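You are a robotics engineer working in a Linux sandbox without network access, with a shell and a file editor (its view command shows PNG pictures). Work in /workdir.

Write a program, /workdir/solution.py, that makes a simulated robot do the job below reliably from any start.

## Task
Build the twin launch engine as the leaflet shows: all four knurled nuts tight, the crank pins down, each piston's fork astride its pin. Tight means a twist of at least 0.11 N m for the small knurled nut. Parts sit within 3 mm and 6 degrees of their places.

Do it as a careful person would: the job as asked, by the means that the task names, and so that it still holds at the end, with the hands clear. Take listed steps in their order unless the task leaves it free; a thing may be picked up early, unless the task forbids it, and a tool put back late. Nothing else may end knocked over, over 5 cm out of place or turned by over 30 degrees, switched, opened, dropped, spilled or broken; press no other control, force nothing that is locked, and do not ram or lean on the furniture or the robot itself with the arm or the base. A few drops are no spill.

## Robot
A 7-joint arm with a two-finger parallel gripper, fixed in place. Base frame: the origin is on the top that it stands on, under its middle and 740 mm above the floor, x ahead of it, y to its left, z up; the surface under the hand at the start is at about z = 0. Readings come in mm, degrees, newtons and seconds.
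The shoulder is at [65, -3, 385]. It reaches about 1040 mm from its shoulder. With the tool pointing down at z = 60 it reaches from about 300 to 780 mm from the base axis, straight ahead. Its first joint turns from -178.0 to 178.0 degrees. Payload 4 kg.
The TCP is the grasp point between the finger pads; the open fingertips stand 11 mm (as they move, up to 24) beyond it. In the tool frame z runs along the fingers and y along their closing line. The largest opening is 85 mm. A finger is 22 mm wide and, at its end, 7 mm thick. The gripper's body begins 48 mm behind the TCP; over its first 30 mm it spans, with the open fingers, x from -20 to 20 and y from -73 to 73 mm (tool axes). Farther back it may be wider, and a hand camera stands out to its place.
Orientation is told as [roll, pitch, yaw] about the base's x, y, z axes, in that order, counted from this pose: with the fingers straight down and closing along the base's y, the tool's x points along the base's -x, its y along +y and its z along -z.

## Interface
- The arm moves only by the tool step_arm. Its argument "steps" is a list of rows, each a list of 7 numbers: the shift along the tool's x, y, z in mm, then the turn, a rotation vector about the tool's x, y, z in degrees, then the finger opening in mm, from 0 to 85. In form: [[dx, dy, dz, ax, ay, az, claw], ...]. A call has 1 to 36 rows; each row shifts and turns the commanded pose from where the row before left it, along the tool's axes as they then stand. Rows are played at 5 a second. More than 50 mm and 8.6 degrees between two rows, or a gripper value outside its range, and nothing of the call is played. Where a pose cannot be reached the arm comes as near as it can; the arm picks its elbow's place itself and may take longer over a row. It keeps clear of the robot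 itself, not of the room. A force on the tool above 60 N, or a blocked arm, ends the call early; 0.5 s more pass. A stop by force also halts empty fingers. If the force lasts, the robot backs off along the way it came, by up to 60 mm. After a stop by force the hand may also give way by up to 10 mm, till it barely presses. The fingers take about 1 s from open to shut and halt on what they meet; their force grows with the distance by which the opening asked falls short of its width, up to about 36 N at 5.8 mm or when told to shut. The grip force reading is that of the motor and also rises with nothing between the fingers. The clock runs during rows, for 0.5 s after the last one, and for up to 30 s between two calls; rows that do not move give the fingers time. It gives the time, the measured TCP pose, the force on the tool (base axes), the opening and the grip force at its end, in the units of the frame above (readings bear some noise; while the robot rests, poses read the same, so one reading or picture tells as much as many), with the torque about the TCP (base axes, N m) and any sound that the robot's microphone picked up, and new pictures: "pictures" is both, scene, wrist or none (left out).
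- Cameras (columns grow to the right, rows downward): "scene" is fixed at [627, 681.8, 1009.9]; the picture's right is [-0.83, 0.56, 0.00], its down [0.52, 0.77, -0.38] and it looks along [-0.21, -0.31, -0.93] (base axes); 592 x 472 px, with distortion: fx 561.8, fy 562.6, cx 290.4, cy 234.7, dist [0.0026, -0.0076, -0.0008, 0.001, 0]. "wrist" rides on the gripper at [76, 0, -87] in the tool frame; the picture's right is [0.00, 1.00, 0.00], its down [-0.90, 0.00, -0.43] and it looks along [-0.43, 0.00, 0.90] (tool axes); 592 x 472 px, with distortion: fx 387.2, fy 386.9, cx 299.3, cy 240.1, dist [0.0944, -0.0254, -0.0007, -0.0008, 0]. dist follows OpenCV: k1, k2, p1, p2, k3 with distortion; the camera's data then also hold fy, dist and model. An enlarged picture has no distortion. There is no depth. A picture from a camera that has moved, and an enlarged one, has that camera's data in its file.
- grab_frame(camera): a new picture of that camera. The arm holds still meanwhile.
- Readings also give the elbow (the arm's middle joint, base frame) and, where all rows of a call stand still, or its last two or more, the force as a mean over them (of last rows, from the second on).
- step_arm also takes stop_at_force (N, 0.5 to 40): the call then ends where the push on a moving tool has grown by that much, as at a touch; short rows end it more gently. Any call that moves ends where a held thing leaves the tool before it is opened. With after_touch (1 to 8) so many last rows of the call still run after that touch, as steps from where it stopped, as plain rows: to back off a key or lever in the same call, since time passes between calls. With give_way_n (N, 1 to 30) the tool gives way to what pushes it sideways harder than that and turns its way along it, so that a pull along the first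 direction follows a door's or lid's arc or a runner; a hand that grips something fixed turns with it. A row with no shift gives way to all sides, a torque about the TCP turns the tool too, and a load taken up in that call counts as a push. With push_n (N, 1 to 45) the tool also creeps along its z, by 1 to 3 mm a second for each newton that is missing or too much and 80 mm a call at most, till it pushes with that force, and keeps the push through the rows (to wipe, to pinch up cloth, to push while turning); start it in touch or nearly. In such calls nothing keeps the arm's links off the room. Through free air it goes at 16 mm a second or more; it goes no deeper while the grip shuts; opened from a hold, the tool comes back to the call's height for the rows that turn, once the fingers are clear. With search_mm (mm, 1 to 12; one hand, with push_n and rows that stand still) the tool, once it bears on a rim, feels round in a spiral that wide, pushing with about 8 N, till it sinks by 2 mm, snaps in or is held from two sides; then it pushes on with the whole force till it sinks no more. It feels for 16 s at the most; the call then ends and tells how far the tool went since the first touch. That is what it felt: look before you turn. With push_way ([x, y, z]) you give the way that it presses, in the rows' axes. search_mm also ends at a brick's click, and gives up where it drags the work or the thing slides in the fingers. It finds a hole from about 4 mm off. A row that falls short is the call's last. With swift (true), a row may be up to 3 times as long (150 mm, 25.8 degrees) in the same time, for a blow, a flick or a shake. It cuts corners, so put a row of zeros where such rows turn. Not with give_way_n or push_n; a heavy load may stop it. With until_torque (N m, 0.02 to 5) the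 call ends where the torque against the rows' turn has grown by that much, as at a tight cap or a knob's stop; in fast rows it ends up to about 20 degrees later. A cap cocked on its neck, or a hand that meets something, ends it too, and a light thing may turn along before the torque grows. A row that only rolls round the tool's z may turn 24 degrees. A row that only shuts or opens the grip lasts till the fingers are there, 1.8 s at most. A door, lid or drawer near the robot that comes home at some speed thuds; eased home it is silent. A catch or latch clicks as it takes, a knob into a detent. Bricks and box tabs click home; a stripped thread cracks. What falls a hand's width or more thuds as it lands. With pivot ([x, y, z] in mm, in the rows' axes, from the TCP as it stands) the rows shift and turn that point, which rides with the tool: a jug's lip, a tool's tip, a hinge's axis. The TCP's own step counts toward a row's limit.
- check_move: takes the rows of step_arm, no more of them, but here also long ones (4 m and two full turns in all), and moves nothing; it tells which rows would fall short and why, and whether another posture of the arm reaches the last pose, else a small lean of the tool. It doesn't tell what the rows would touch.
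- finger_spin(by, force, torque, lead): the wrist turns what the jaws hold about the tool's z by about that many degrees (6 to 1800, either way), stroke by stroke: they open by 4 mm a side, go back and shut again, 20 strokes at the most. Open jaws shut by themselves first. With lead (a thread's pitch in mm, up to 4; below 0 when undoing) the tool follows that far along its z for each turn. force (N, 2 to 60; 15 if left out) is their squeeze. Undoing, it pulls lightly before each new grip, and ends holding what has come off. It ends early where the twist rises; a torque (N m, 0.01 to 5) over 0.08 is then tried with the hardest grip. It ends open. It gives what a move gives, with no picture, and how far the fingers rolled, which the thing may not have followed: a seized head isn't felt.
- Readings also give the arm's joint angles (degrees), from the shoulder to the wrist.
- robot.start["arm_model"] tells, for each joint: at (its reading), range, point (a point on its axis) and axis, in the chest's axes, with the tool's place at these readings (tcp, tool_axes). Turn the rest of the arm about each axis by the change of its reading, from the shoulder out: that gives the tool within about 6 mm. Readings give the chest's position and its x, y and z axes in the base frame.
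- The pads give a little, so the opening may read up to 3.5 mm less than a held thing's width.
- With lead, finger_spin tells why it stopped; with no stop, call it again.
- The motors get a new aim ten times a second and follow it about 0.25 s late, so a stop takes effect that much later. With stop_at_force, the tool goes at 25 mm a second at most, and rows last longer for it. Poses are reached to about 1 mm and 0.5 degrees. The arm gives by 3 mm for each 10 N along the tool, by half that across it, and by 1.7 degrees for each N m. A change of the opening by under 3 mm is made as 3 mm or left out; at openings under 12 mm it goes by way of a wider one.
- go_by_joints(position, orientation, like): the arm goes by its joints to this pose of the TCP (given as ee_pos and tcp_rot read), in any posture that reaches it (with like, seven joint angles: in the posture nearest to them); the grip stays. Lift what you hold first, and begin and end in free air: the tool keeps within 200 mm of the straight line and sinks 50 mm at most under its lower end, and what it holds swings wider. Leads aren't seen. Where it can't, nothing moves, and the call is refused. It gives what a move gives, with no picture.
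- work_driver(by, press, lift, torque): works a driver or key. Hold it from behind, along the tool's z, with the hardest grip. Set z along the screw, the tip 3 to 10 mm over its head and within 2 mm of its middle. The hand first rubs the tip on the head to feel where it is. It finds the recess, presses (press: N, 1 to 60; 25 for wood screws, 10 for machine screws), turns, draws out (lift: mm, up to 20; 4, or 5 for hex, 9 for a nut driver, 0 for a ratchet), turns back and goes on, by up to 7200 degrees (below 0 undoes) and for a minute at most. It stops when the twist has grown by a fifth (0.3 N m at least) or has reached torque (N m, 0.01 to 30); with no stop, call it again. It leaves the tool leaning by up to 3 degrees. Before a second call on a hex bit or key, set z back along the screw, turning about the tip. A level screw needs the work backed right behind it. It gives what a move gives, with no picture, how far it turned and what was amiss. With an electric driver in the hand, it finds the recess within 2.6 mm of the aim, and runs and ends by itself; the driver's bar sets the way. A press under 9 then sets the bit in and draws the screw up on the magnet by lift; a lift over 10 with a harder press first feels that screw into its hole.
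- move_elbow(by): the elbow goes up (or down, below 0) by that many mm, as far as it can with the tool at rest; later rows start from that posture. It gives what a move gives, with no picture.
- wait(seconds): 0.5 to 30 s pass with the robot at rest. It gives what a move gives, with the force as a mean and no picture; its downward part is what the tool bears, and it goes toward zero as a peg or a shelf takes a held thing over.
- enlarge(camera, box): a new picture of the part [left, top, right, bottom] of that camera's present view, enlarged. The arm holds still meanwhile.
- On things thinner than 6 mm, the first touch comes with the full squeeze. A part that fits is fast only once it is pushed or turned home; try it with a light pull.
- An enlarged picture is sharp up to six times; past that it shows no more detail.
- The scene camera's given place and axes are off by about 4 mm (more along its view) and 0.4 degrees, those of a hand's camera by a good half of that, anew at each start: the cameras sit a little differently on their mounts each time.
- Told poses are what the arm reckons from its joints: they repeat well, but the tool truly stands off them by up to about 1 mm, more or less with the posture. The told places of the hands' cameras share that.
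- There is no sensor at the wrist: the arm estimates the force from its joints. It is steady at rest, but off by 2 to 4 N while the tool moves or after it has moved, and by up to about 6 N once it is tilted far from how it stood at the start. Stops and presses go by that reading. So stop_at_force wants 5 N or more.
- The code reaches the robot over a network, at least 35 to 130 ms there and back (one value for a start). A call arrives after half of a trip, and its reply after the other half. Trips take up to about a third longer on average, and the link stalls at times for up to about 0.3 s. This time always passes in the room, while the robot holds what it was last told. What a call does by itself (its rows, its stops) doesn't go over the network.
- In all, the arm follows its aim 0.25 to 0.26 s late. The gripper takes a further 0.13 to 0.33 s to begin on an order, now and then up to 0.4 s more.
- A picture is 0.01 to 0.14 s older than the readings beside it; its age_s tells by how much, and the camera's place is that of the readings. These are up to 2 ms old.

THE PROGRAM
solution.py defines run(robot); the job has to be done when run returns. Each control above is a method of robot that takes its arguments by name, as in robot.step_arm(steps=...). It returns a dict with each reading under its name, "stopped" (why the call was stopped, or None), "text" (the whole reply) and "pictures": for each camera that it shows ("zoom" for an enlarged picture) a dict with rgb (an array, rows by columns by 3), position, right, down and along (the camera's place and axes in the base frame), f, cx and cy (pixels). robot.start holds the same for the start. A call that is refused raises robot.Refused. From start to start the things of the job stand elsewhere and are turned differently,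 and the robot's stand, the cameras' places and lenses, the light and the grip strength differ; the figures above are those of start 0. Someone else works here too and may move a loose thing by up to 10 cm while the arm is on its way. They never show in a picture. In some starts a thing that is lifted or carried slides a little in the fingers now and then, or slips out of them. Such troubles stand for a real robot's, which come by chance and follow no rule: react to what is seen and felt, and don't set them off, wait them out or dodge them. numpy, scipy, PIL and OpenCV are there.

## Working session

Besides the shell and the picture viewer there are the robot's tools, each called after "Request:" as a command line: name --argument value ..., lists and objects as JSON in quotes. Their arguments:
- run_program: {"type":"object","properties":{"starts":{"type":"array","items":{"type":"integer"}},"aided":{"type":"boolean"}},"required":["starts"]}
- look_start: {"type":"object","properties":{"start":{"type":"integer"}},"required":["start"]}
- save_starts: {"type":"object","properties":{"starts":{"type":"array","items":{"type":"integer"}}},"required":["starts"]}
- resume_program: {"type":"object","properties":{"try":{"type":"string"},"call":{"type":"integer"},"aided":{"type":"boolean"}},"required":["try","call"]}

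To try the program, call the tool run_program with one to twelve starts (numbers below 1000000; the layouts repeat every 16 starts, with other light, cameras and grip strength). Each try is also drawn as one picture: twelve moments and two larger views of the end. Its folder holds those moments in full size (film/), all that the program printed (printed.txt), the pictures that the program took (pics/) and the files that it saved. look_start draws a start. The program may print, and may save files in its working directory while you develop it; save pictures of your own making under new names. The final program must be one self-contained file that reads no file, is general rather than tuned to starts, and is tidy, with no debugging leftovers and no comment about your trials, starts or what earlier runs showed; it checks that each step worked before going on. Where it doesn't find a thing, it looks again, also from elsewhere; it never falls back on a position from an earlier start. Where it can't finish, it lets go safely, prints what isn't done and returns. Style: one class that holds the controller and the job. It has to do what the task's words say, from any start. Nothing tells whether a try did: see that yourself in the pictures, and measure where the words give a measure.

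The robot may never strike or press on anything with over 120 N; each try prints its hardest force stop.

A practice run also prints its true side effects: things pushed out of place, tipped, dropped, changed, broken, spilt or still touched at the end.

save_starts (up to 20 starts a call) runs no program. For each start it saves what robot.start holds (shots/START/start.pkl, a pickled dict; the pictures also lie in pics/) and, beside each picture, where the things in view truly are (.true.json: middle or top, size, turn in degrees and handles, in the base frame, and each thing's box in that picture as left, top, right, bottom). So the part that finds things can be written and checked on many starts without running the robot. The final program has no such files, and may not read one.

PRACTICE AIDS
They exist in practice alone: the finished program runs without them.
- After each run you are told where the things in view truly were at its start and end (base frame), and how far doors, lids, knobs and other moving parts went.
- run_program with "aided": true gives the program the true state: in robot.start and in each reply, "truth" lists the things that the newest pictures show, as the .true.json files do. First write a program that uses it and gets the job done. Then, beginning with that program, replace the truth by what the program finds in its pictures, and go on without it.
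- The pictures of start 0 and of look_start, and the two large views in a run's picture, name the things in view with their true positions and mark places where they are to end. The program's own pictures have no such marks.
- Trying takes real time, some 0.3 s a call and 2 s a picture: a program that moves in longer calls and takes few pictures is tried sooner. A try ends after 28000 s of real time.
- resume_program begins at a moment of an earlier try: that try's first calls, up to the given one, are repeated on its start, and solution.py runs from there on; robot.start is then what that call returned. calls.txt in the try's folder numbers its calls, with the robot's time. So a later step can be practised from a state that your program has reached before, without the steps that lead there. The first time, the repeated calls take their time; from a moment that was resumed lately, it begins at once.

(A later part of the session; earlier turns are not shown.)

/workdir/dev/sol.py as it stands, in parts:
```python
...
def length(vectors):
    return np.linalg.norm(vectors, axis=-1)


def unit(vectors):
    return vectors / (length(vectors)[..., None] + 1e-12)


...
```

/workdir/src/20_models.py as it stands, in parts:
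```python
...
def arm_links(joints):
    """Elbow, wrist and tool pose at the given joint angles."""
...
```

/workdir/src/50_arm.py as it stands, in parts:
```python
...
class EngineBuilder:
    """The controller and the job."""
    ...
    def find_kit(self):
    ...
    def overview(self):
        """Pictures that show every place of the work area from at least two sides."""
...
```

```bash
cd /workdir; cat src/10_head.py src/20_models.py
```

```text
"""Builds the twin launch engine: finds each part with the cameras, plans a grip and fits it.

Lengths are in mm, angles in degrees, poses are 4 x 4 matrices in the robot's base frame.
"""
import itertools
from functools import lru_cache
from types import SimpleNamespace as Record

import cv2
import numpy as np
from scipy import ndimage
from scipy.spatial.transform import Rotation

X, Y, Z = np.eye(3)
BOTH = (-1, 1)


# ---------------------------------------------------------------- poses

def shift(*vector):
    pose = np.eye(4)
    pose[:3, 3] = vector
    return pose


def turn(axis, angle):
    pose = np.eye(4)
    pose[:3, :3] = cv2.Rodrigues(np.asarray(axis, float) * np.radians(angle))[0]
    return pose


def frame(position, axes):
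    pose = shift(*position)
    pose[:3, :3] = axes
    return pose


def inverse(pose):
    return frame(-pose[:3, 3] @ pose[:3, :3], pose[:3, :3].T)


def carry(pose, points):
    return np.asarray(points) @ pose[:3, :3].T + pose[:3, 3]


def within(pose, points):
    return (np.asarray(points) - pose[:3, 3]) @ pose[:3, :3]


def turn_vector(axes):
    return np.degrees(Rotation.from_matrix(axes).as_rotvec())


def nudged(pose, step):
    """The pose shifted by step[:3] and turned about its origin by step[3:] (radians)."""
    return frame(pose[:3, 3] + step[:3], cv2.Rodrigues(np.array(step[3:], float))[0] @ pose[:3, :3])


def length(vectors):
    return np.linalg.norm(vectors, axis=-1)


def unit(vectors):
    return vectors / (length(vectors)[..., None] + 1e-12)


def angle_between(a, b):
    return np.degrees(np.arccos(np.clip(np.dot(a, b), -1, 1)))


def grid(*ranges):
    return np.stack(np.meshgrid(*ranges, indexing="ij"), -1).reshape(-1, len(ranges))


# ---------------------------------------------------------------- solids

def rod(colour, radius, low, high, at=(0, 0), axis=2, bevel=0.0):
    """A cylinder along one axis. The colour "hole" cuts; a bevel below 0 is a countersink."""
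    axes = np.roll(np.eye(3), axis + 1, 0)
    return Record(colour=colour, round=True, bevel=bevel, pose=frame(axes @ [*at, (low + high) / 2], axes),
                  half=np.array([radius, radius, abs(high - low) / 2]))


def box(colour, x, y, z, pose=np.eye(4)):
    """A block. Each extent is a (low, high) pair or a half width."""
    ends = np.array([e if isinstance(e, tuple) else (-e, e) for e in (x, y, z)], float)
    return Record(colour=colour, round=False, bevel=0.0, pose=pose @ shift(*ends.mean(1)),
                  half=np.abs(ends[:, 1] - ends[:, 0]) / 2)


def solid_distance(solid, points):
    local = np.abs(within(solid.pose, points))
    if solid.round:
        a, b = np.hypot(local[..., 0], local[..., 1]) - solid.half[0], local[..., 2] - solid.half[2]
        plain = np.hypot(np.maximum(a, 0), np.maximum(b, 0)) + np.minimum(np.maximum(a, b), 0)
        return np.maximum(plain, (a + b + solid.bevel) * 0.707) if solid.bevel > 0 else plain
    local -= solid.half
    return length(np.maximum(local, 0)) + np.minimum(local.max(-1), 0)


def distance(shape, points):
    """Signed distance from a shape's surface."""
    result = np.min([solid_distance(s, points) for s in shape.solids], 0)
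    for hole in shape.holes:
        result = np.maximum(result, -solid_distance(hole, points))
    return result


def ray_span(solid, origins, ways, shrink):
    """Where rays enter and leave a solid; they miss where the first exceeds the second."""
    start, way = within(solid.pose, origins).T, (ways @ solid.pose[:3, :3]).T + 1e-9
    half = (solid.half - shrink)[:, None]
    a, b = (-half - start) / way, (half - start) / way
    low, high = np.minimum(a, b), np.maximum(a, b)
    if not solid.round:
        return low.max(0), high.min(0)
    square = way[0] ** 2 + way[1] ** 2
    middle = -(start[0] * way[0] + start[1] * way[1]) / square
    root = np.sqrt(np.maximum(middle ** 2 - (start[0] ** 2 + start[1] ** 2 - half[0] ** 2) / square, 0))
    return np.maximum(low[2], middle - root), np.minimum(high[2], middle + root)


def hidden(shape, points, eye, swell=0.0):
    """Which points the shape hides from the eye."""
    ways = eye - points
    far = length(ways)
    ways = ways / far[:, None]
    result = np.zeros(len(points), bool)
    low, high = ray_span(shape.bounds, points, ways, -swell - 0.1)
    near = np.flatnonzero(np.minimum(high, far) > np.maximum(low, 0))
    if len(near):
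        points, ways, far = points[near], ways[near], far[near]
        gaps = [ray_span(h, points, ways, swell - 0.15) for h in shape.holes]
        for solid in shape.solids:
            low, high = ray_span(solid, points, ways, 0.1 + solid.bevel / 2 - swell)
            low, high = np.maximum(low, 0), np.minimum(high, far)
            hit = high > low + 0.05
            for enter, leave in gaps:
                hit &= (enter > low + 0.9) | (leave < high - 0.9)
            result[near] |= hit
    return result


def spread(half, step):
    count = max(1, round(2 * half / step))
    return ((np.arange(count) + 0.5) / count * 2 - 1) * half


def ring(radius, step):
    angles = np.linspace(0.05, 2 * np.pi + 0.05, max(8, int(2 * np.pi * radius / step)), endpoint=False)
    return np.c_[np.cos(angles), np.sin(angles), 0 * angles]


def solid_edges(solid, step):
    """Points on a solid's sharp edges, and the edges' directions."""
    half, bevel, found = solid.half, solid.bevel, []
    if solid.round:
        rims = {(half[0] - bevel, half[2]), (half[0], half[2] - abs(bevel))}
        for (radius, height), side in itertools.product(sorted(rims), BOTH):
            out = ring(radius, step)
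            found.append((out * radius + side * height * Z, np.cross(Z, out)))
    else:
        for axis, a, b in itertools.product(range(3), BOTH, BOTH):
            points = np.roll(grid(spread(half[axis], step) / half[axis], [a], [b]), axis, 1) * half
            found.append((points, np.tile(np.eye(3)[axis], (len(points), 1))))
    points, ways = map(np.vstack, zip(*found))
    return carry(solid.pose, points), ways @ solid.pose[:3, :3].T


def solid_skin(solid, step):
    """Points spread over a solid's faces."""
    half = solid.half
    if solid.round:
        found = [ring(half[0], step) * half[0] + z * Z for z in spread(half[2], step)]
        found += [ring(r, step) * r + side * half[2] * Z for side in BOTH
                  for r in spread(half[0] / 2, step) + half[0] / 2]
    else:
        found = [grid(*[[-h, h] if i == axis else spread(h, step) for i, h in enumerate(half)])
                 for axis in range(3)]
    return carry(solid.pose, np.vstack(found))


def make_shape(items, step=1.0):
    """A body of solids and holes, with the samples that sight and clearance checks need."""
    shape = Record(solids=[s for s in items if s.colour != "hole"],
                   holes=[s for s in items if s.colour == "hole"], step=step)
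    points, ways = map(np.vstack, zip(*[solid_edges(s, step) for s in items]))
    keep = distance(shape, points) > -0.12
    keep &= np.min([solid_distance(s, points) for s in shape.solids], 0) < 0.12
    keep &= distance(shape, points) < 0.12
    shape.edges, shape.ways = points[keep], ways[keep]
    shape.flanks = np.array([[*carry(s.pose, z * Z), *(side * s.pose[:3, 2]), s.half[0]]
                             for s in shape.solids if s.round for side in BOTH
                             for z in spread(s.half[2] - s.bevel, step)]).reshape(-1, 7)
    skins = [solid_skin(s, 2.5 * step) for s in shape.solids]
    colours = np.concatenate([[s.colour] * len(p) for s, p in zip(shape.solids, skins)])
    keep = np.abs(distance(shape, np.vstack(skins))) < 0.1
    shape.skin, shape.colours = np.vstack(skins)[keep], colours[keep]
    shape.points = np.vstack([shape.skin, shape.edges[::2]])
    shape.bounds = box("", *zip(shape.edges.min(0), shape.edges.max(0)))
    shape.middle = shape.bounds.pose[:3, 3]
    shape.radius = length(shape.edges - shape.middle).max()
    return shape


def outline(shape, eyes, every=1):
    """Edge and contour points, their directions and whether they show, for each of the eyes."""
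    eyes = np.reshape(eyes, (-1, 1, 3))
    flanks = shape.flanks[::every | 1]
    centre, axis, radius = flanks[:, :3], flanks[:, 3:6], flanks[:, 6:]
    away = eyes - centre
    away -= axis * (away * axis).sum(-1, keepdims=True)
    sine = np.minimum(radius / (length(away)[..., None] + 1e-9), 1)
    away = unit(away)
    contour = centre + radius * (sine * away + np.sqrt(1 - sine ** 2) * np.cross(axis, away))
    edges = shape.edges[::every | 1]
    points = np.concatenate([np.broadcast_to(edges, (len(eyes), *edges.shape)), contour], 1)
    shows = ~hidden(shape, points.reshape(-1, 3), np.repeat(eyes[:, 0], points.shape[1], 0))
    shows = shows.reshape(points.shape[:2])
    shows[:, len(edges):] &= sine[..., 0] < 0.9
    return points, np.vstack([shape.ways[::every | 1], axis]), shows


# ---------------------------------------------------------------- the kit
# Kit frame: on the mat under the engine's middle, x towards the FLY WHEEL label, z up.

BOARD_TOP, SHAFT_HEIGHT, SOCKET_TOP = 12.0, 66.0, 45.3
STUDS = [(62 * a, 21 * b) for a in BOTH for b in BOTH]
SOCKETS = [(43 * a, 21 * b) for a in BOTH for b in BOTH]
PILLAR_STANDS = [(x, y) for x in (-203, -156) for y in (-43, -93)]
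PISTON_HOLDERS = [(195, 50), (285, 50)]
CRANK_REST, PLATFORM_REST, WHEEL_REST = (-12, -140), (-262, 57), (165, -140)
LEAFLET_SLOPE = 50.0

SHAPES = {
    "bed": make_shape(
        [box("grey", 114.8, 59.8, (12, 26)), box("red", 77, 35.7, (26, 36))]
        + [box("red", (54.1 * a, 69.9 * a), 29.9, (36, SHAFT_HEIGHT)) for a in BOTH]
        + [rod("hole", 5.2, -70, 70, (0, SHAFT_HEIGHT), axis=0)]
        + [rod("steel", 2.5, SHAFT_HEIGHT, 88.7, at, bevel=1.2) for at in STUDS]
        + [rod("red", 7.87, 36, SOCKET_TOP, at) for at in SOCKETS]
        + [rod("hole", 3.7, 36, SOCKET_TOP, at, bevel=-1.15) for at in SOCKETS]
        + [rod("steel", 2.3, 36, 39, (22 * a, 30 * b)) for a in BOTH for b in BOTH], 1.5),
    "board": make_shape([box("wood", 370, (-195, 115), (0, BOARD_TOP))], 6.0),
    "rests": make_shape(
        [rod("block", 11.7, 12, 21, at) for at in PILLAR_STANDS]
        + [box("block", 11.7, 17.3, (12, 32), shift(*at, 0)) for at in PISTON_HOLDERS]
        + [box("hole", 3.7, 9.2, (12, 32), shift(*at, 0)) for at in PISTON_HOLDERS]
        + [box("block", (56 * a, 68 * a), 14, (12, 34), shift(*CRANK_REST, 0)) for a in BOTH]
        + [box("block", (46 * a, 54 * a), 34, (12, 19), shift(*PLATFORM_REST, 0)) for a in BOTH]
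        + [box("block", 12, (22 * a, 28 * a), (12, 19), shift(*WHEEL_REST, 0)) for a in BOTH]
        + [box("block", (12 * a, 16 * a), 12, (12, 19), shift(*WHEEL_REST, 0)) for a in BOTH], 2.0),
    "cloth": make_shape([box("cloth", (-580, -400), (30, 250), (0, 25))], 12.0),
    "leaflet": make_shape([box("paper", 210, (0, 330), (-4, 0), turn(X, LEAFLET_SLOPE))], 6.0),
    "stand": make_shape([box("dark", (-90, 122), (-130, 215), (65, 102)), rod("grey", 110, 0, 65),
                         rod("dark", 45, 100, 900, (-45, 165)), rod("paper", 55, 100, 440, (60, 0))], 20.0),
    "crank": make_shape(
        [rod("brass", 9.9, -8, 8, axis=0), rod("steel", 5, -14, 14, axis=0),
         rod("steel", 5, -80.3, -34, axis=0, bevel=1), rod("steel", 5, 34, 105.5, axis=0, bevel=1),
         rod("steel", 8, 72.2, 79.8, axis=0)]
        + [rod("steel", 8, 47 * a, 51.5 * a, axis=0) for a in BOTH]
        + [rod("steel", 4, 18 * a, 30 * a, (0, -9), axis=0) for a in BOTH]
        + [rod("steel", radius, low * a, (low + 5.8) * a, (0, drop), axis=0) for a in BOTH
           for low in (13.1, 29.1) for radius, drop in ((9.8, 0), (8, -9))]),
    "keep": make_shape(
        [box("brass", 7.85, (12 * a, 28.85 * a), 5.85) for a in BOTH]
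        + [box("brass", 7.85, 12, 5.85), box("hole", 7.85, 5.35, (-5.85, -0.7)), rod("brass", 2.9, 5.85, 9)]
        + [rod("hole", 2.95, -5.85, 5.85, (0, 21 * a)) for a in BOTH]),
    "nut": make_shape([rod("brass", 8.3, -6, 6), rod("hole", 2.8, -6, 6)], 0.7),
    "wheel": make_shape(
        [rod("steel", 35.9, -8.1, 8.1, bevel=0.8), rod("red", 26.9, -8.15, 8.15), rod("steel", 11, -11, 11),
         rod("hole", 5.2, -11, 11, bevel=-1.1)], 1.3),
    "pillar": make_shape([rod("steel", 6, -39.5, 39.5), rod("steel", 3.55, -47.5, 47.5, bevel=1.15)]),
    "platform": make_shape(
        [box("red", 54, 28, 5)] + [rod("hole", 12.2, -5, 5, (24 * a, 0)) for a in BOTH]
        + [rod("hole", 3.85, -5, 5, at) for at in SOCKETS], 1.3),
    "cylinder": make_shape(
        [rod("brass", 12, 0, 10, bevel=1.5), rod("stave", 18, 11, 47), rod("hole", 10.2, 0, 51, bevel=-1.5)]
        + [rod("brass", 18.7, low, low + 4) for low in (7, 47)]
        + [rod("brass", 18.25, low, low + 2.5) for low in (17, 38.5)], 1.3),
    "piston": make_shape(
        [box("brass", 3.25, 8.6, (0, 19)), box("hole", 3.25, 4.3, (0, 13)), rod("steel", 3.5, 19, 88),
         rod("steel", 9.95, 88, 103.5, bevel=0.6), rod("steel", 4, 100, 149, bevel=1.1)]
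        + [rod("dark", 10, low, low + 1.2) for low in (93.5, 98.5)]),
    "head": make_shape(
        [rod("brass", 10, 0, 8, bevel=1.2), rod("brass", 19, 6, 11, bevel=0.6),
         rod("brass", 9, 9, 21, bevel=0.6), rod("hole", 4.5, 0, 21)]),
}


# ---------------------------------------------------------------- the robot

SHOULDER = np.array([60.0, 0.0, 385.0])
UPPER_ARM, FOREARM, HAND = 421.0, 314.5, 309.5
FINGERS_DOWN = turn(Y, 180)
CAMERA = frame([75.7, 0, -87], turn(Y, -25.45)[:3, :3] @ turn(Z, 90)[:3, :3])
FULL_OPENING = 85.0


def fingertip(opening):
    """How far the fingertips stand beyond the TCP; the linkage pushes them out as it shuts."""
    return np.sqrt(57.5 ** 2 - (opening / 2 - 5.7) ** 2) - 33.0


def link(half_width, half_thickness, start, end):
    """A bar of the finger linkage between two (y, z) pivots."""
    way = np.subtract(end, start)
    pose = shift(0, *start) @ turn(X, np.degrees(np.arctan2(way[1], way[0])))
    return box("dark", half_width, (-half_thickness, length(way) + half_thickness), half_thickness, pose)


@lru_cache(None)
def hand_shape(opening):
    """The gripper at an opening. Its probes are points with the room that each one needs."""
    half, tip = opening / 2, fingertip(opening)
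    swing = np.radians(-6.7 + 46 * (1 - opening / FULL_OPENING))
    knuckle = np.array([30.6 + 31.7 * np.cos(swing), -83.5 + 31.7 * np.sin(swing)])
    pads, links = [], []
    for side in BOTH:
        mirror = np.array([side, 1])
        heel, toe = mirror * (half + 25.5, tip - 51), mirror * (half + 7.5, tip - 44.5)
        pads += [box("dark", 11, (side * half, side * (half + 7.5)), (tip - 37.5, tip)),
                 box("dark", 8, (side * (half + 7.5), side * (half + 13)), (tip - 40, tip - 9))]
        links += [link(13.5, 6, toe, heel), link(19.5, 6, mirror * (13.2, -77.5), toe),
                  link(13.5, 6, mirror * knuckle, heel)]
    body = [box("dark", 30, 42, (-100, -64)), rod("dark", 46, -250, -100),
            box("dark", (62, 100), 16, (-122, -84)), box("dark", (-68, -30), 20, (-128, -80)),
            box("paper", (40, 85), 46, (-170, -138))]
    shape = make_shape(pads + links, 2.0)
    groups = [(make_shape(solids, step).points, room)
              for solids, step, room in ((pads, 1.6, 0.0), (links, 3.5, 2.5), (body, 6.0, 7.0))]
    shape.probes = np.vstack([points for points, _ in groups])
    shape.room = np.concatenate([np.full(len(points), room) for points, room in groups])
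    return shape


def arm_links(joints):
    """Elbow, wrist and tool pose at the given joint angles."""
    q = joints
    upper = shift(*SHOULDER) @ turn(Z, q[0]) @ turn(Y, q[1]) @ shift(0, 0, UPPER_ARM)
    fore = upper @ turn(Z, -q[2]) @ turn(Y, q[3]) @ shift(0, 0, FOREARM)
    tool = fore @ turn(Z, -q[4]) @ turn(Y, q[5]) @ turn(Z, 180 - q[6]) @ shift(0, 0, HAND)
    return upper[:3, 3], fore[:3, 3], tool


def postures(tool):
    """Joint angles that reach a tool pose with the elbow high, each with how awkward it is."""
    reach = carry(tool, -HAND * Z) - SHOULDER
    span = length(reach)
    if not 256 < span < UPPER_ARM + FOREARM - 4:
        return []
    bend = 180 - np.degrees(np.arccos((UPPER_ARM ** 2 + FOREARM ** 2 - span ** 2) / (2 * UPPER_ARM * FOREARM)))
    lift = np.degrees(np.arccos((UPPER_ARM ** 2 + span ** 2 - FOREARM ** 2) / (2 * UPPER_ARM * span)))
    highest = carry(turn(unit(np.cross(reach, Z)), lift), reach / span)
    found = []
    for swivel in (0, -20, 20, -40, 40):
        upper = carry(turn(reach / span, swivel), highest)
        q = [np.degrees(np.arctan2(upper[1], upper[0])), angle_between(upper, Z)]
        axes = turn(Z, q[0]) @ turn(Y, q[1])
        fore = within(axes, reach - UPPER_ARM * upper)
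        q += [-np.degrees(np.arctan2(fore[1], fore[0])), bend]
        rest = (axes @ turn(Z, -q[2]) @ turn(Y, bend)).T @ tool
        for side in BOTH:
            wrist = np.degrees([-np.arctan2(side * rest[1, 2], side * rest[0, 2]),
                                side * np.arccos(np.clip(rest[2, 2], -1, 1)),
                                np.arctan2(side * rest[2, 1], side * rest[2, 0])])
            if (np.abs(wrist) < (160, 112, 160)).all():
                awkward = (abs(swivel) / 40 + (wrist[0] / 110) ** 2 + max(0, 30 - abs(wrist[1])) / 12
                           + max(0, 35 - bend) / 20 + max(0, abs(wrist[2]) - 120) / 60)
                found.append((awkward, np.array([*q, *wrist])))
    return sorted(found, key=lambda entry: entry[0])
```

```bash
cd /workdir; cat src/30_sight.py src/50_arm.py dev/ex3.py dev/build.sh dev/truthlib.py
```

```text
# ---------------------------------------------------------------- pictures

def make_view(picture, mount=np.eye(4)):
    """A picture with its camera's pose and the edge data that the fits use."""
    left, _, right = np.linalg.svd(np.array([picture["right"], picture["down"], picture["along"]]).T)
    told = frame(picture["position"], left @ right)
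    view = Record(rgb=picture["rgb"], told=told, pose=told @ mount, f=picture["f"], blockers=[],
                  centre=np.array([picture["cx"], picture["cy"]]), size=np.array(picture["rgb"].shape[1::-1]))
    smooth = cv2.GaussianBlur(np.sqrt(view.rgb.astype(np.float32) + 8), (0, 0), 0.9)
    gx, gy = cv2.Sobel(smooth, -1, 1, 0, scale=1 / 8), cv2.Sobel(smooth, -1, 0, 1, scale=1 / 8)
    view.tensor = np.dstack([(gx * gx - gy * gy).sum(2), 2 * (gx * gy).sum(2)])
    view.noise = max(0.04, float(np.sqrt(np.median((gx * gx + gy * gy).sum(2)))))
    view.gaps = view.tints = None
    return view


def project(view, points):
    local = within(view.pose, points)
    return local[..., :2] / np.maximum(local[..., 2:], 1.0) * view.f + view.centre


def inside(view, pixels, border=3):
    return ((pixels > border) & (pixels < view.size - 1 - border)).all(-1)


def pixels_per_mm(view, point):
    return view.f / length(point - view.pose[:3, 3])


def on_level(view, pixels, height):
    """Where the rays through pixels meet a level plane."""
    ways = np.insert((np.asarray(pixels) - view.centre) / view.f, 2, 1, -1) @ view.pose[:3, :3].T
    return view.pose[:3, 3] + ways * (height - view.pose[2, 3]) / np.minimum(ways[..., 2:], -0.05)


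def edge_gaps(view):
    """For eight edge directions, each pixel's distance from the nearest such edge."""
    if view.gaps is None:
        strength = np.sqrt(length(view.tensor)) / view.noise
        normal = np.arctan2(view.tensor[..., 1], view.tensor[..., 0]) / 2
        dx, dy = [(50 * strength * f(normal)).astype(np.int16) for f in (np.cos, np.sin)]
        edges = cv2.Canny(dx, dy, 140, 230, L2gradient=True) > 0
        bins = [edges & (np.cos(2 * (normal - k * np.pi / 8)) > 0.65) for k in range(8)]
        view.gaps = np.stack([np.minimum(4 * cv2.distanceTransform(np.uint8(~b), cv2.DIST_L2, 3), 255)
                              for b in bins]).astype(np.uint8)
    return view.gaps


def blocked(view, points, blockers, swell=0.0):
    """Which points are hidden from the camera by the given things or the view's own blockers."""
    result = np.zeros(len(points), bool)
    eye = view.pose[:3, 3]
    for thing, extra in [(t, swell) for t in blockers] + [(t, swell + 1) for t in view.blockers]:
        result |= hidden(thing.shape, within(thing.pose, points), within(thing.pose, eye), extra)
    return result


def seen_edges(view, shape, pose, blockers):
    """The points and directions, in the shape's frame, of the edges that this view can show."""
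    every = max(1, int(2 / (shape.step * pixels_per_mm(view, carry(pose, shape.middle)))))
    points, ways, shows = outline(shape, within(pose, view.pose[:3, 3]), every)
    shows = shows[0] & inside(view, project(view, carry(pose, points[0])))
    points, ways = points[0][shows], ways[shows]
    clear = ~blocked(view, carry(pose, points), blockers)
    return points[clear], ways[clear], shape.step * (every | 1)


def match_edges(view, points, ways, reach):
    """Looks across each model edge for the picture's edge, up to about reach mm away.

    Gives the offsets in mm, how well each one matched, and the way in space that each measures.
    """
    local = within(view.pose, points)
    scale = view.f / np.maximum(local[:, 2], 1.0)
    pixels = project(view, points)
    along = (project(view, points + 0.1 * ways) - pixels) * 10
    normal = unit(along)[:, ::-1] * (-1, 1)
    reach = max(reach * np.median(scale), 1.0)
    steps = np.arange(-int(2 * reach) - 2, int(2 * reach) + 3)
    at = (pixels[:, None] + steps[:, None] * normal[:, None]).astype(np.float32)
    tensor = cv2.remap(view.tensor, at[..., 0], at[..., 1], cv2.INTER_LINEAR)
    nx, ny = normal[:, :1], normal[:, 1:]
    edge = np.sqrt(np.maximum(tensor[..., 0] * (nx * nx - ny * ny) + tensor[..., 1] * 2 * nx * ny, 0))
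    before, here, after = edge[:, :-2], edge[:, 1:-1], edge[:, 2:]
    offset = steps[1:-1] + np.clip((before - after) / np.minimum(2 * (before - 2 * here + after), -1e-9), -0.5, 0.5)
    strength = here ** 2 / (here ** 2 + (3 * view.noise) ** 2) * ((here >= before) & (here > after))
    best = np.arange(len(points)), np.argmax(strength * np.exp(-0.5 * (offset / reach) ** 2), 1)
    match = strength[best] / (1 + (offset[best] / (0.8 * reach)) ** 2) ** 2
    across = np.c_[normal, -(normal * local[:, :2]).sum(1) / np.maximum(local[:, 2], 1.0)] @ view.pose[:3, :3].T
    return Record(offset=offset[best] / scale, match=match, across=across,
                  extent=np.minimum(length(along) / scale, 1), variance=0.06 + (0.7 / scale) ** 2)


def leeway(position, tilt, axes=np.eye(3)):
    """A prior for fit(): how far (mm, degrees) a pose may stray along and about the given axes."""
    spreads = np.r_[np.broadcast_to(position, 3), np.radians(np.broadcast_to(tilt, 3))]
    both = np.kron(np.eye(2), axes)
    return both @ np.diag(spreads ** -2.0) @ both.T


FREE, LEVEL = leeway(10, 30), leeway(10, (0.02, 0.02, 30))
COARSE, FINE = (3, 2, 1.5, 1, 0.7, 0.5, 0.35, 0.3), (1, 0.7, 0.5, 0.35, 0.25, 0.2)


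def fit(views, shape, start, blockers=(), prior=FREE, reaches=FINE):
    """Moves a shape till its edges lie on the pictures' edges."""
    pose, seen, score, extent, normal = start, [], 0.0, 0.0, prior
    for number, reach in enumerate(reaches):
        if number % 3 == 0:
            seen = [(view, *seen_edges(view, shape, pose, blockers)) for view in views]
        strayed = np.r_[pose[:3, 3] - start[:3, 3], np.radians(turn_vector(pose[:3, :3] @ start[:3, :3].T))]
        normal, pull, score, extent = prior.copy(), -prior @ strayed, 0.0, 0.0
        for view, points, ways, spacing in seen:
            if len(points):
                points = carry(pose, points)
                found = match_edges(view, points, ways @ pose[:3, :3].T, reach)
                rows = np.c_[found.across, np.cross(points - pose[:3, 3], found.across)]
                weight = spacing * found.extent * found.match / found.variance
                normal += rows.T @ (rows * weight[:, None])
                pull += rows.T @ (weight * found.offset)
                score += spacing * found.extent @ found.match
                extent += spacing * found.extent.sum()
        pose = nudged(pose, np.linalg.solve(normal, pull))
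    return Record(pose=pose, score=score / (extent + 10), extent=extent, information=normal)


def calibrate(views, shape, pose):
    """Fits a level shape and the hand camera's seat on its mount to views from several sides."""
    seat, offsets = np.zeros(6), np.zeros((len(views), 3))
    stiffness = np.r_[0, 0, 1 / 0.3 ** 2, 1e9, 1e9, 0, [1 / 2.0 ** 2] * 3, [1 / 0.004 ** 2] * 3,
                      np.full(offsets.size, 1 / 0.2 ** 2)]
    for reach in (3, 3, 2, 2, 1.5, 1, 1, 0.7, 0.5, 0.4, 0.3, 0.3):
        normal = np.diag(stiffness + 1e-3)
        pull = -stiffness * np.r_[0, 0, pose[2, 3], 0, 0, 0, seat, offsets.ravel()]
        for number, view in enumerate(views):
            view.pose = view.told @ nudged(np.eye(4), seat)
            placed = shift(*offsets[number]) @ pose
            points, ways, spacing = seen_edges(view, shape, placed, ())
            points = carry(placed, points)
            found = match_edges(view, points, ways @ pose[:3, :3].T, reach)
            local = found.across @ view.pose[:3, :3]
            rows = np.zeros((len(points), len(pull)))
            rows[:, :12] = np.c_[found.across, np.cross(points - pose[:3, 3], found.across),
                                 -local, -np.cross(within(view.pose, points), local)]
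            rows[:, 12 + 3 * number:15 + 3 * number] = found.across * (reach < 1.5)
            weight = spacing * found.extent * found.match / found.variance
            normal += rows.T @ (rows * weight[:, None])
            pull += rows.T @ (weight * found.offset)
        step = np.linalg.solve(normal, pull)
        pose, seat, offsets = nudged(pose, step[:6]), seat + step[6:12], offsets + step[12:].reshape(-1, 3)
    mount = nudged(np.eye(4), seat)
    for view in views:
        view.pose = view.told @ mount
    return pose, mount


def sweep(views, shape, poses, offsets, tolerance, budget=120):
    """Rough edge score of every pose at every offset from it: an array, poses by offsets."""
    poses = np.asarray(poses)
    total, count = np.zeros((len(poses), len(offsets))), np.zeros((len(poses), len(offsets)))
    every = max(1, (len(shape.edges) + len(shape.flanks)) // (2 * budget))
    middle = carry(poses[0], shape.middle)
    for view in views:
        gaps, scale = edge_gaps(view), pixels_per_mm(view, middle)
        worth = np.exp(-0.5 * (np.arange(256) / (4 * max(tolerance * scale, 1))) ** 2).astype(np.float32)
        moves = project(view, middle + offsets) - project(view, middle)
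        points, ways, shows = outline(shape, [within(p, view.pose[:3, 3]) for p in poses], every)
        for number, pose in enumerate(poses):
            placed = carry(pose, points[number][shows[number]])
            pixels = project(view, placed)
            along = project(view, placed + ways[shows[number]] @ pose[:3, :3].T) - pixels
            bins = np.round(np.arctan2(along[:, 0], -along[:, 1]) * 8 / np.pi).astype(int) % 8
            at = np.round(pixels + moves[:, None]).astype(np.int32)
            valid = inside(view, at) * length(along).astype(np.float32) / scale
            at = np.clip(at, 0, view.size - 1)
            total[number] += (worth[gaps[bins, at[..., 1], at[..., 0]]] * valid).sum(1)
            count[number] += valid.sum(1)
    return total / (count + 0.3 * budget)


def best_of(scores, poses, offsets, count):
    """The best offset of each of the count best poses."""
    return [shift(*offsets[scores[k].argmax()]) @ poses[k] for k in np.argsort(-scores.max(1))[:count]]


def red_patches(view, height):
    """The middles of the picture's maroon patches on a level plane, the largest first."""
    red, green, blue = np.moveaxis(cv2.blur(view.rgb, (3, 3)).astype(float), 2, 0)
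    labels, count = ndimage.label(ndimage.binary_closing((red > 1.7 * green + 8) & (red > 1.5 * blue), iterations=2))
    patches = []
    for number in range(1, count + 1):
        pixels = np.argwhere(labels == number)[:, ::-1]
        middle = on_level(view, pixels.mean(0), height)
        patches.append((len(pixels) / pixels_per_mm(view, middle) ** 2, middle))
    return [middle for area, middle in sorted(patches, key=lambda patch: -patch[0]) if area > 1500]


class Trouble(Exception):
    """A step did not work out."""


class EngineBuilder:
    """The controller and the job."""

    def __init__(self, robot):
        self.robot = robot
        self.take_in(robot.start)
        self.aim = self.tool
        self.claw = FULL_OPENING
        self.mount = np.eye(4)
        self.kit = None
        self.things = [self.new_thing("stand", np.eye(4))]
        self.held = self.grasp = None

    @staticmethod
    def new_thing(kind, pose):
        return Record(kind=kind, shape=SHAPES[kind], pose=pose, fitted=False)

    # ------------------------------------------------------------ the arm

    def take_in(self, reply):
        self.reply = reply
        axes = Rotation.from_euler("xyz", reply["tcp_rot"], degrees=True).as_matrix()
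        self.tool = frame(reply["ee_pos"], axes) @ FINGERS_DOWN
        self.joints = np.array(reply["joint angles"], float)
        self.opening = float(reply["opening"])

    def call(self, control, **arguments):
        self.take_in(getattr(self.robot, control)(**arguments))
        return self.reply

    def rows_to(self, start, goal, stride):
        """Rows of step_arm for a straight move, stride mm at most in each."""
        way, swing = goal[:3, 3] - start[:3, 3], turn_vector(start[:3, :3].T @ goal[:3, :3])
        count = int(max(1, np.ceil(length(way) / stride), np.ceil(length(swing) / min(8, 2 + stride / 3))))
        return [[*map(float, way / count @ (start @ turn(swing, k / count))[:3, :3]),
                 *map(float, swing / count), float(self.claw)] for k in range(count)]

    def move(self, goal, stride=30, **options):
        """Moves the tool straight to a pose. Tells whether it got there without a stop."""
        rows = self.rows_to(self.aim, goal, stride)
        for first in range(0, len(rows), 36):
            reply = self.call("step_arm", steps=rows[first:first + 36], **options)
            if reply["stopped"] or "out of reach" in reply["text"]:
                self.aim = self.tool
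                return False
        self.aim = goal
        return True

    def hand(self, tool=None):
        return Record(shape=hand_shape(round(self.opening)), pose=self.tool if tool is None else tool)

    # ------------------------------------------------------------ room to move

    def room(self, points, skip=()):
        """Each point's distance from the mat and the known things, 60 mm at most."""
        result = np.minimum(points[:, 2], 60.0)
        for thing in self.things:
            if thing is not self.held and not any(thing is other for other in skip):
                local = within(thing.pose, points)
                near = np.flatnonzero(solid_distance(thing.shape.bounds, local) < result)
                if len(near):
                    result[near] = np.minimum(result[near], distance(thing.shape, local[near]))
        return result

    def hand_room(self, tool, opening, skip=()):
        shape = hand_shape(round(opening))
        return (self.room(carry(tool, shape.probes), skip) - shape.room).min()

    def arm_room(self, joints):
        elbow, wrist, tool = arm_links(joints)
        spine = np.vstack([np.linspace(elbow, wrist, 8), np.linspace(wrist, carry(tool, -230 * Z), 3)])
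        return self.room(spine).min() - 50

    def posture(self, tool):
        """The handiest joint angles for a pose and their cost, or None."""
        for awkward, joints in postures(tool):
            if self.arm_room(joints) > 5:
                return awkward + np.abs(joints - self.joints).max() / 400, joints
        return None

    def swing_room(self, start, first, last):
        """The least room of hand, load and arm on a joint move from a tool pose."""
        error = start[:3, 3] - arm_links(first)[2][:3, 3]
        least = np.inf
        for share in np.linspace(0, 1, 4 + int(np.abs(last - first).max() / 6)):
            joints = first + share * (last - first)
            tool = shift(*error * (1 - share)) @ arm_links(joints)[2]
            shape = self.hand().shape
            points = shape.probes[::3]
            if self.held:
                points = np.vstack([points, carry(self.grasp, self.held.shape.points[::5])])
            least = min(least, self.room(carry(tool, points)).min(), self.arm_room(joints) + 15)
        return least

    def swing(self, goal, joints):
        angles = Rotation.from_matrix((goal @ FINGERS_DOWN)[:3, :3]).as_euler("xyz", degrees=True)
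        try:
            reply = self.call("go_by_joints", position=goal[:3, 3].tolist(), orientation=angles.tolist(),
                              like=joints.tolist())
        except self.robot.Refused as refusal:
            print('refused', refusal)
            return False
        self.aim = self.tool if reply["stopped"] else goal
        return not reply["stopped"]

    def raised(self, tool, height):
        """The pose lifted to a height, and drawn in as far as the arm needs for that."""
        inward = unit((SHOULDER - tool[:3, 3]) * (1, 1, 0))
        for drawn in (0, 30, 60, 100, -30):
            lifted = shift(*(drawn * inward + max(0, height - tool[2, 3]) * Z)) @ tool
            if postures(lifted):
                return lifted
        return tool

    def travel(self, goal):
        """Takes the tool to a pose in free air: up as far as needed, across, and down."""
        for height in (0, 90, 130, 170, 210, 250, 300, 350, 420):
            up, over = self.raised(self.aim, height), self.raised(goal, height)
            landing = self.posture(over)
            rises = not np.allclose(up, self.aim)
            first = min([q for _, q in postures(up)] * rises + [self.joints] * (not rises),
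                        key=lambda q: length(q - self.joints), default=self.joints)
            if landing is None or self.swing_room(up, first, landing[1]) < 14:
                continue
            if rises:
                self.move(up)
            if self.swing(over, landing[1]):
                return np.allclose(over, goal) or self.move(goal)
        return False

    # ------------------------------------------------------------ looking

    def snap(self, points=None, camera="wrist"):
        """An enlarged picture that holds the points, or the camera's whole view."""
        window = [0, 0, 592, 472]
        if points is not None:
            lens = self.robot.start["pictures"][camera]
            eye = self.tool @ CAMERA @ self.mount if camera == "wrist" else make_view(lens).pose
            pixels = project(Record(pose=eye, f=lens["f"], centre=np.array([lens["cx"], lens["cy"]])), points)
            low, high = np.clip(pixels.min(0), 0, (591, 471)), np.clip(pixels.max(0), 0, (591, 471))
            half = np.array([296, 236]) * np.clip(((high - low + 16) / (592, 472)).max(), 1 / 6, 1)
            middle = np.clip((low + high) / 2, half, np.array([592, 472]) - half)
            window = [int(edge) for edge in (*(middle - half), *(middle + half))]
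        picture = self.robot.enlarge(camera=camera, box=window)["pictures"]["zoom"]
        if camera != "wrist":
            return make_view(picture)
        view = make_view(picture, self.mount)
        view.tool = view.told @ inverse(CAMERA)
        view.blockers = [self.hand(view.tool)]
        return view

    def look_from(self, eye, target, yaws=range(0, 360, 30)):
        """Brings the hand camera to a place with the target in the clear part of its view."""
        outward = unit((eye - SHOULDER) * (1, 1, 0))
        options = []
        for lean, yaw in itertools.product((0, 15, -15, 30, 45), yaws):
            axes = turn(np.cross(outward, Z), lean) @ turn(Z, yaw) @ FINGERS_DOWN @ CAMERA
            right, down, along = within(axes, target - eye)
            if along > 0 and abs(right) < 0.3 * along and -0.3 * along < down < 0.15 * along:
                tool = shift(*eye) @ axes @ inverse(CAMERA)
                reached = self.posture(tool)
                if reached and self.hand_room(tool, self.opening) > 20:
                    options.append((reached[0] + abs(lean) / 40 + np.hypot(right, down) / along, tool))
        return any(self.travel(tool) for _, tool in sorted(options, key=lambda option: option[0])[:3])

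    # ------------------------------------------------------------ finding the kit

    def spot_kit(self, view):
        """The kit's rough pose if this picture shows it."""
        whole = make_shape(SHAPES["bed"].solids[:4] + SHAPES["board"].solids + SHAPES["rests"].solids, 3.0)
        offsets = grid(*[np.arange(-48, 49, 4)] * 2, [0])
        found = []
        for middle in red_patches(view, 40)[:3]:
            poses = [shift(*middle[:2], 0) @ turn(Z, yaw) for yaw in range(0, 360, 2)]
            for pose in best_of(sweep([view], whole, poses, offsets, 4, 250), poses, offsets, 4):
                found.append(fit([view], whole, pose, prior=leeway((20, 20, 1), (0.02, 0.02, 5)),
                                 reaches=(6, 6, 4, 3, 2, 2)))
        best = max(found, key=lambda result: result.score, default=None)
        print('spot', [round(f.score, 2) for f in found], best and best.pose[:3, 3])
        return best.pose if best and best.score > 0.3 else None

    def find_kit(self):
        self.move(self.raised(self.aim, 400))
        pose = self.spot_kit(self.snap(camera="scene"))
        for heading in (15, 50, -20, 80, -50):
            if pose is None:
                place = turn(Z, heading)
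                if self.look_from(carry(place, [420, 0, 560]), carry(place, [520, 0, 0])):
                    pose = self.spot_kit(self.snap())
        if pose is None:
            raise Trouble("the engine bed was not found")
        self.place_kit(pose)
        bed, views = self.things[1], []
        target = carry(pose, 50 * Z)
        for yaw in np.arange(45, 360, 90) + np.degrees(np.arctan2(pose[1, 0], pose[0, 0])):
            if self.look_from(target + carry(turn(Z, yaw), [-110, 0, 235]), target, [yaw]):
                views.append(self.snap(carry(pose, bed.shape.edges)))
        pose, self.mount = calibrate(views, bed.shape, pose)
        print('kit', pose[:3, 3], turn_vector(pose[:3, :3]), self.mount[:3, 3], turn_vector(self.mount[:3, :3]),
              [round(fit([v], bed.shape, pose).score, 2) for v in views])
        self.place_kit(pose)

    def place_kit(self, pose):
        self.kit = pose
        self.things[1:] = [self.new_thing(kind, pose) for kind in ("bed", "board", "rests", "cloth")]
        self.things.append(self.new_thing("leaflet", pose @ shift(-20, 150, 0)))

    def overview(self):
        """Pictures that show every place of the work area from at least two sides."""
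        views = []
        for side, stations in ((60, (-330, -110, 110, 330)), (-130, (330, 110, -110, -330))):
            for station in stations:
                target = carry(self.kit, [station, -35, 0])
                wanted = carry(self.kit, [station, side, 430])
                inward = unit((SHOULDER - wanted) * (1, 1, 0))
                if any(self.look_from(wanted + drawn * inward, target) for drawn in (0, 50, -50, 100, 160)):
                    views += [self.snap(carry(self.kit, grid([station - 115, station + 115], across, [0, 40])))
                              for across in ([-245, -15], [-35, 195])]
        return views


def run(robot):
    EngineBuilder(robot).build()


def run(robot):
    import pickle, time
    np.set_printoptions(precision=2, suppress=True, linewidth=200)
    b = EngineBuilder(robot); log = []
    snap = b.snap
    def snap2(*a, **k):
        v = snap(*a, **k); log.append((dict(rgb=v.rgb, position=v.told[:3, 3], right=v.told[:3, 0], down=v.told[:3, 1], along=v.told[:3, 2], f=v.f, cx=v.centre[0], cy=v.centre[1]), b.aim, b.tool, b.opening)); return v
    b.snap = snap2
    t = time.time()
    b.find_kit(); n0 = len(log)
    vs = b.overview(); n1 = len(log)
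    print('views', n0, len(vs), time.time() - t)
    b.snap(camera='scene')
    for u in (-330, -110, 110, 330):
        for v in (-130, 90):
            b.snap(carry(b.kit, grid([u - 115, u + 115], [v - 115, v + 115], [0])), 'scene')
    b.snap(carry(b.kit, grid([-300, 250], [150, 400], [0, 250])), 'scene')
    n2 = len(log)
    if b.look_from(carry(b.kit, [-20, -50, 480]), carry(b.kit, [-20, 260, 100])): b.snap()
    n3 = len(log)
    rng = np.random.default_rng(0)
    if abs(robot.start['ee_pos'][0] - 228.4) < 1:
        T = b.kit @ shift(62, 21, 125) @ turn(Z, 180) @ FINGERS_DOWN
        b.travel(T)
        for k in range(16):
            goal = shift(*rng.normal(size=3) * (3 if k < 8 else 0.4)) @ b.aim
            b.move(goal); e1 = b.tool[:3, 3] - goal[:3, 3]
            b.call('wait', seconds=0.5); e2 = b.tool[:3, 3] - goal[:3, 3]
            v = b.snap(carry(b.kit, grid([-77, 77], [-36, 36], [36, 66])))
            f = fit([v], SHAPES['bed'], b.kit, prior=leeway(3, 0.01))
            print('P', goal[:3, 3] - T[:3, 3], e1, e2, v.tool[:3, 3] - goal[:3, 3], f.pose[:3, 3] - b.kit[:3, 3])
    pickle.dump(dict(log=log, n=(n0, n1, n2, n3), kit=b.kit, mount=b.mount), open('survey.pkl', 'wb'))
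#!/bin/bash
# usage: build.sh [dev override file]
cd /workdir; cat src/*.py > dev/sol.py; cp dev/sol.py solution.py
if [ -n "$1" ]; then cat "$1" >> solution.py; fi
import json, pickle, numpy as np
from scipy.spatial.transform import Rotation as Rot
def things(s): return json.load(open(f'/workdir/shots/{s%16}/pics/000_scene.true.json'))['things']
def bedframe(s):
    t=things(s);pl=[x for x in t if 'platform' in x['name']][0]
    R=Rot.from_euler('z',pl['yaw'],degrees=True).as_matrix()
    return np.array(pl['centre'])-R@[-262,57,24],R
```

```bash
cd /workdir; ls runs/006_start0 runs/006_start0/pics | head -30; cut -c1-260 runs/006_start0/calls.txt | head -70
```

```text
runs/006_start0:
calls.txt
film
film.png
pics
printed.txt
solution.py
survey.pkl

runs/006_start0/pics:
000_scene.json
000_scene.png
000_wrist.json
000_wrist.png
002_zoom.json
002_zoom.png
005_zoom.json
005_zoom.png
007_zoom.json
007_zoom.png
010_zoom.json
010_zoom.png
012_zoom.json
012_zoom.png
015_zoom.json
015_zoom.png
016_zoom.json
016_zoom.png
018_zoom.json
018_zoom.png
1 1.2 s step_arm
2 1.2 s enlarge
3 11.9 s go_by_joints
4 12.0 s enlarge
5 16.7 s go_by_joints
6 16.8 s enlarge
7 29.1 s go_by_joints
8 29.2 s enlarge
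9 34.0 s go_by_joints
10 34.1 s enlarge
11 38.0 s go_by_joints
12 38.1 s enlarge
13 38.2 s enlarge
14 42.4 s go_by_joints
15 42.5 s enlarge
16 42.6 s enlarge
17 45.2 s go_by_joints
18 45.3 s enlarge
19 45.4 s enlarge
20 53.7 s go_by_joints
21 53.8 s enlarge
22 53.9 s enlarge
23 66.5 s go_by_joints
24 66.6 s enlarge
25 66.7 s enlarge
26 74.6 s go_by_joints
27 74.7 s enlarge
28 74.8 s enlarge
29 77.1 s go_by_joints
30 77.2 s enlarge
31 77.3 s enlarge
32 78.8 s go_by_joints
33 78.9 s enlarge
34 79.0 s enlarge
35 79.1 s enlarge
36 79.2 s enlarge
37 79.4 s enlarge
38 79.5 s enlarge
39 79.6 s enlarge
40 79.8 s enlarge
41 79.9 s enlarge
42 80.1 s enlarge
43 80.2 s enlarge
44 80.3 s enlarge
45 85.6 s go_by_joints
46 86.3 s step_arm
47 87.4 s wait
48 87.5 s enlarge
49 88.3 s step_arm
50 89.4 s wait
51 89.5 s enlarge
52 90.3 s step_arm
53 91.4 s wait
54 91.5 s enlarge
55 92.3 s step_arm
56 93.4 s wait
57 93.5 s enlarge
58 94.3 s step_arm
59 95.4 s wait
60 95.5 s enlarge
61 96.3 s step_arm
62 97.4 s wait
63 97.5 s enlarge
64 98.3 s step_arm
65 99.4 s wait
66 99.5 s enlarge
67 100.3 s step_arm
68 101.4 s wait
69 101.5 s enlarge
70 102.3 s step_arm
```

```bash
cd /workdir; cat > dev/ex4.py <<'EOF'


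def run(robot):
    np.set_printoptions(precision=0, suppress=True, linewidth=200)
    b = EngineBuilder(robot)
    swing = b.swing
    seen = []
    def swing2(goal, joints):
        first = b.joints.copy()
        path = np.array([arm_links(first + s * (joints - first))[2][:3, 3] for s in np.linspace(0, 1, 21)])
        w = unit(path[-1] - path[0]); d = path - path[0]; dev = length(d - np.outer(d @ w, w)).max()
        ok = swing(goal, joints)
        print('OK ' if ok else 'NO ', first, joints, b.joints if ok else '', goal[:3, 3], 'dev %.0f sink %.0f' % (dev, min(path[0, 2], path[-1, 2]) - path[:, 2].min()))
        return ok
    b.swing = swing2
    print([j['range'] for j in robot.start['arm_model']['joints']] if 'joints' in robot.start['arm_model'] else robot.start['arm_model'])
    b.find_kit()
    b.snap = lambda *a, **k: None
    b.overview()
    print('\n' * 60)
EOF
sed -i "s/            print('refused', refusal)\n//" src/50_arm.py; python - <<'EOF'
s=open('/workdir/src/50_arm.py').read().replace("            print('refused', refusal)\n","").replace("except self.robot.Refused as refusal:","except self.robot.Refused:")
open('/workdir/src/50_arm.py','w').write(s)
EOF
dev/build.sh dev/ex4.py
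```

```text
(no output)
```

Request:
run_program --starts '[0]'

```text
start 0: the program ran to its end; ended at 72 s after 45 calls; force stops 0; side effects: none; picture: runs/007_start0/film.png
truly, at the start (base frame, mm): bright twin crank middle [479.0, 423.0, 21.0], turned 45.0 degrees; brass bearing keep middle [592.0, 268.0, 18.0], turned -103.0 degrees; brass bearing keep middle [601.0, 404.0, 18.0], turned -122.0 degrees; maroon disc wheel middle [261.0, 356.0, 48.0], turned 127.0 degrees; turned pillar middle [628.0, 363.0, 61.0], turned -180.0 degrees; turned pillar middle [628.0, 313.0, 61.0], turned -180.0 degrees; turned pillar middle [581.0, 363.0, 61.0], turned -180.0 degrees; turned pillar middle [581.0, 313.0, 61.0], turned -180.0 degrees; maroon cylinder platform middle [687.0, 213.0, 24.0], turned -180.0 degrees; lagged cylinder middle [170.0, 339.0, 38.0], turned -140.0 degrees; fork-ended piston middle [230.0, 220.0, 87.0], turned -180.0 degrees; brass gland head middle [184.0, 173.0, 23.0], turned 175.0 degrees; lagged cylinder middle [91.0, 264.0, 38.0], turned 24.0 degrees; fork-ended piston middle [140.0, 220.0, 87.0], turned 180.0 degrees; brass gland head middle [74.0, 443.0, 23.0], turned 71.0 degrees; small knurled nut middle [789.0, 394.0, 18.0], turned 6.0 degrees
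truly, at the end (base frame, mm): bright twin crank middle [479.0, 423.0, 21.0], turned 45.0 degrees; brass bearing keep middle [592.0, 268.0, 18.0], turned -103.0 degrees; brass bearing keep middle [601.0, 404.0, 18.0], turned -122.0 degrees; maroon disc wheel middle [261.0, 356.0, 48.0], turned 127.0 degrees; turned pillar middle [628.0, 363.0, 61.0], turned -180.0 degrees; turned pillar middle [628.0, 313.0, 61.0], turned -180.0 degrees; turned pillar middle [581.0, 363.0, 61.0], turned -180.0 degrees; turned pillar middle [581.0, 313.0, 61.0], turned -180.0 degrees; maroon cylinder platform middle [687.0, 213.0, 24.0], turned -180.0 degrees; lagged cylinder middle [170.0, 339.0, 38.0], turned -140.0 degrees; fork-ended piston middle [230.0, 220.0, 87.0], turned -180.0 degrees; brass gland head middle [184.0, 173.0, 23.0], turned 175.0 degrees; lagged cylinder middle [91.0, 264.0, 38.0], turned 24.0 degrees; fork-ended piston middle [140.0, 220.0, 87.0], turned 180.0 degrees; brass gland head middle [74.0, 443.0, 23.0], turned 71.0 degrees; small knurled nut middle [789.0, 394.0, 18.0], turned 6.0 degrees
  -0.  88.  -0.  80. -25.]  [ 96. 398. 430.] dev 43 sink 40
NO  [ -92.   26. -171.  122.    4.   68.  -20.] [ 85.  12.  -0.  88.  -0.  80. -25.]  [ 96. 398. 430.] dev 43 sink 40
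NO  [ -92.   26. -171.  122.    4.   68.  -20.] [ 85.  12.  -0.  88.  -0.  80. -25.]  [ 96. 398. 430.] dev 43 sink 40
NO  [ -92.   26. -171.  122.    4.   68.  -20.] [ 85.  12.  -0.  88.  -0.  80. -25.]  [ 96. 398. 430.] dev 43 sink 40
NO  [ -92.   26. -171.  122.    4.   68.  -20.] [ 85.  12.  -0.  88.  -0.  80. -25.]  [ 96. 398. 430.] dev 43 sink 40
NO  [ -92.   26. -171.  122.    4.   68.  -20.] [ 85.  12.  -0.  88.  -0.  80. -25.]  [ 96. 398. 430.] dev 43 sink 40
NO  [ -92.   26. -171.  122.    4.   68.  -20.] [ 85.  12.  -0.  88.  -0.  80. -25.]  [ 96. 398. 430.] dev 43 sink 40
NO  [ -92.   26. -171.  122.    4.   68.  -20.] [ 85.  12.  -0.  88.  -0.  80. -25.]  [ 96. 398. 430.] dev 43 sink 40
NO  [ -92.   26. -171.  122.    4.   68.  -20.] [85. 12. -0. 88.  0. 80. 35.]  [ 96. 398. 430.] dev 43 sink 40
NO  [ -92.   26. -171.  122.    4.   68.  -20.] [85. 12. -0. 88.  0. 80. 35.]  [ 96. 398. 430.] dev 43 sink 40
NO  [ -92.   26. -171.  122.    4.   68.  -20.] [85. 12. -0. 88.  0. 80. 35.]  [ 96. 398. 430.] dev 43 sink 40
NO  [ -92.   26. -171.  122.    4.   68.  -20.] [85. 12. -0. 88.  0. 80. 35.]  [ 96. 398. 430.] dev 43 sink 40
NO  [ -92.   26. -171.  122.    4.   68.  -20.] [85. 12. -0. 88.  0. 80. 35.]  [ 96. 398. 430.] dev 43 sink 40
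NO  [ -92.   26. -171.  122.    4.   68.  -20.] [85. 12. -0. 88.  0. 80. 35.]  [ 96. 398. 430.] dev 43 sink 40
NO  [ -92.   26. -171.  122.    4.   68.  -20.] [85. 12. -0. 88.  0. 80. 35.]  [ 96. 398. 430.] dev 43 sink 40
NO  [ -92.   26. -171.  122.    4.   68.  -20.] [85. 12. -0. 88.  0. 80. 35.]  [ 96. 398. 430.] dev 43 sink 40
NO  [ -92.   26. -171.  122.    4.   68.  -20.] [85. 12. -0. 88.  0. 80. 35.]  [ 96. 398. 430.] dev 43 sink 40
OK  [ -92.   26. -171.  122.    4.   68.  -20.] [ -95.    5. -180.  109.    0.   61.    5.] [ -78.    4. -160.  108.    1.   61.    8.] [ 91. 348. 430.] dev 8 sink 0
OK  [ -78.    4. -160.  108.    1.   61.    8.] [57. 22. -0. 74.  0. 84. 33.] [55. 22. -3. 74.  1. 84. 32.] [316. 398. 430.] dev 59 sink 0
OK  [55. 22. -3. 74.  1. 84. 32.] [40. 32. -0. 60.  0. 73. 20.] [39. 32. -1. 60.  1. 73. 20.] [536. 397. 430.] dev 13 sink 1
OK  [39. 32. -1. 60.  1. 73. 20.] [30. 42.  0. 48.  0. 60. 30.] [29. 42. -1. 48.  0. 60. 30.] [712. 372. 430.] dev 7 sink 1
```

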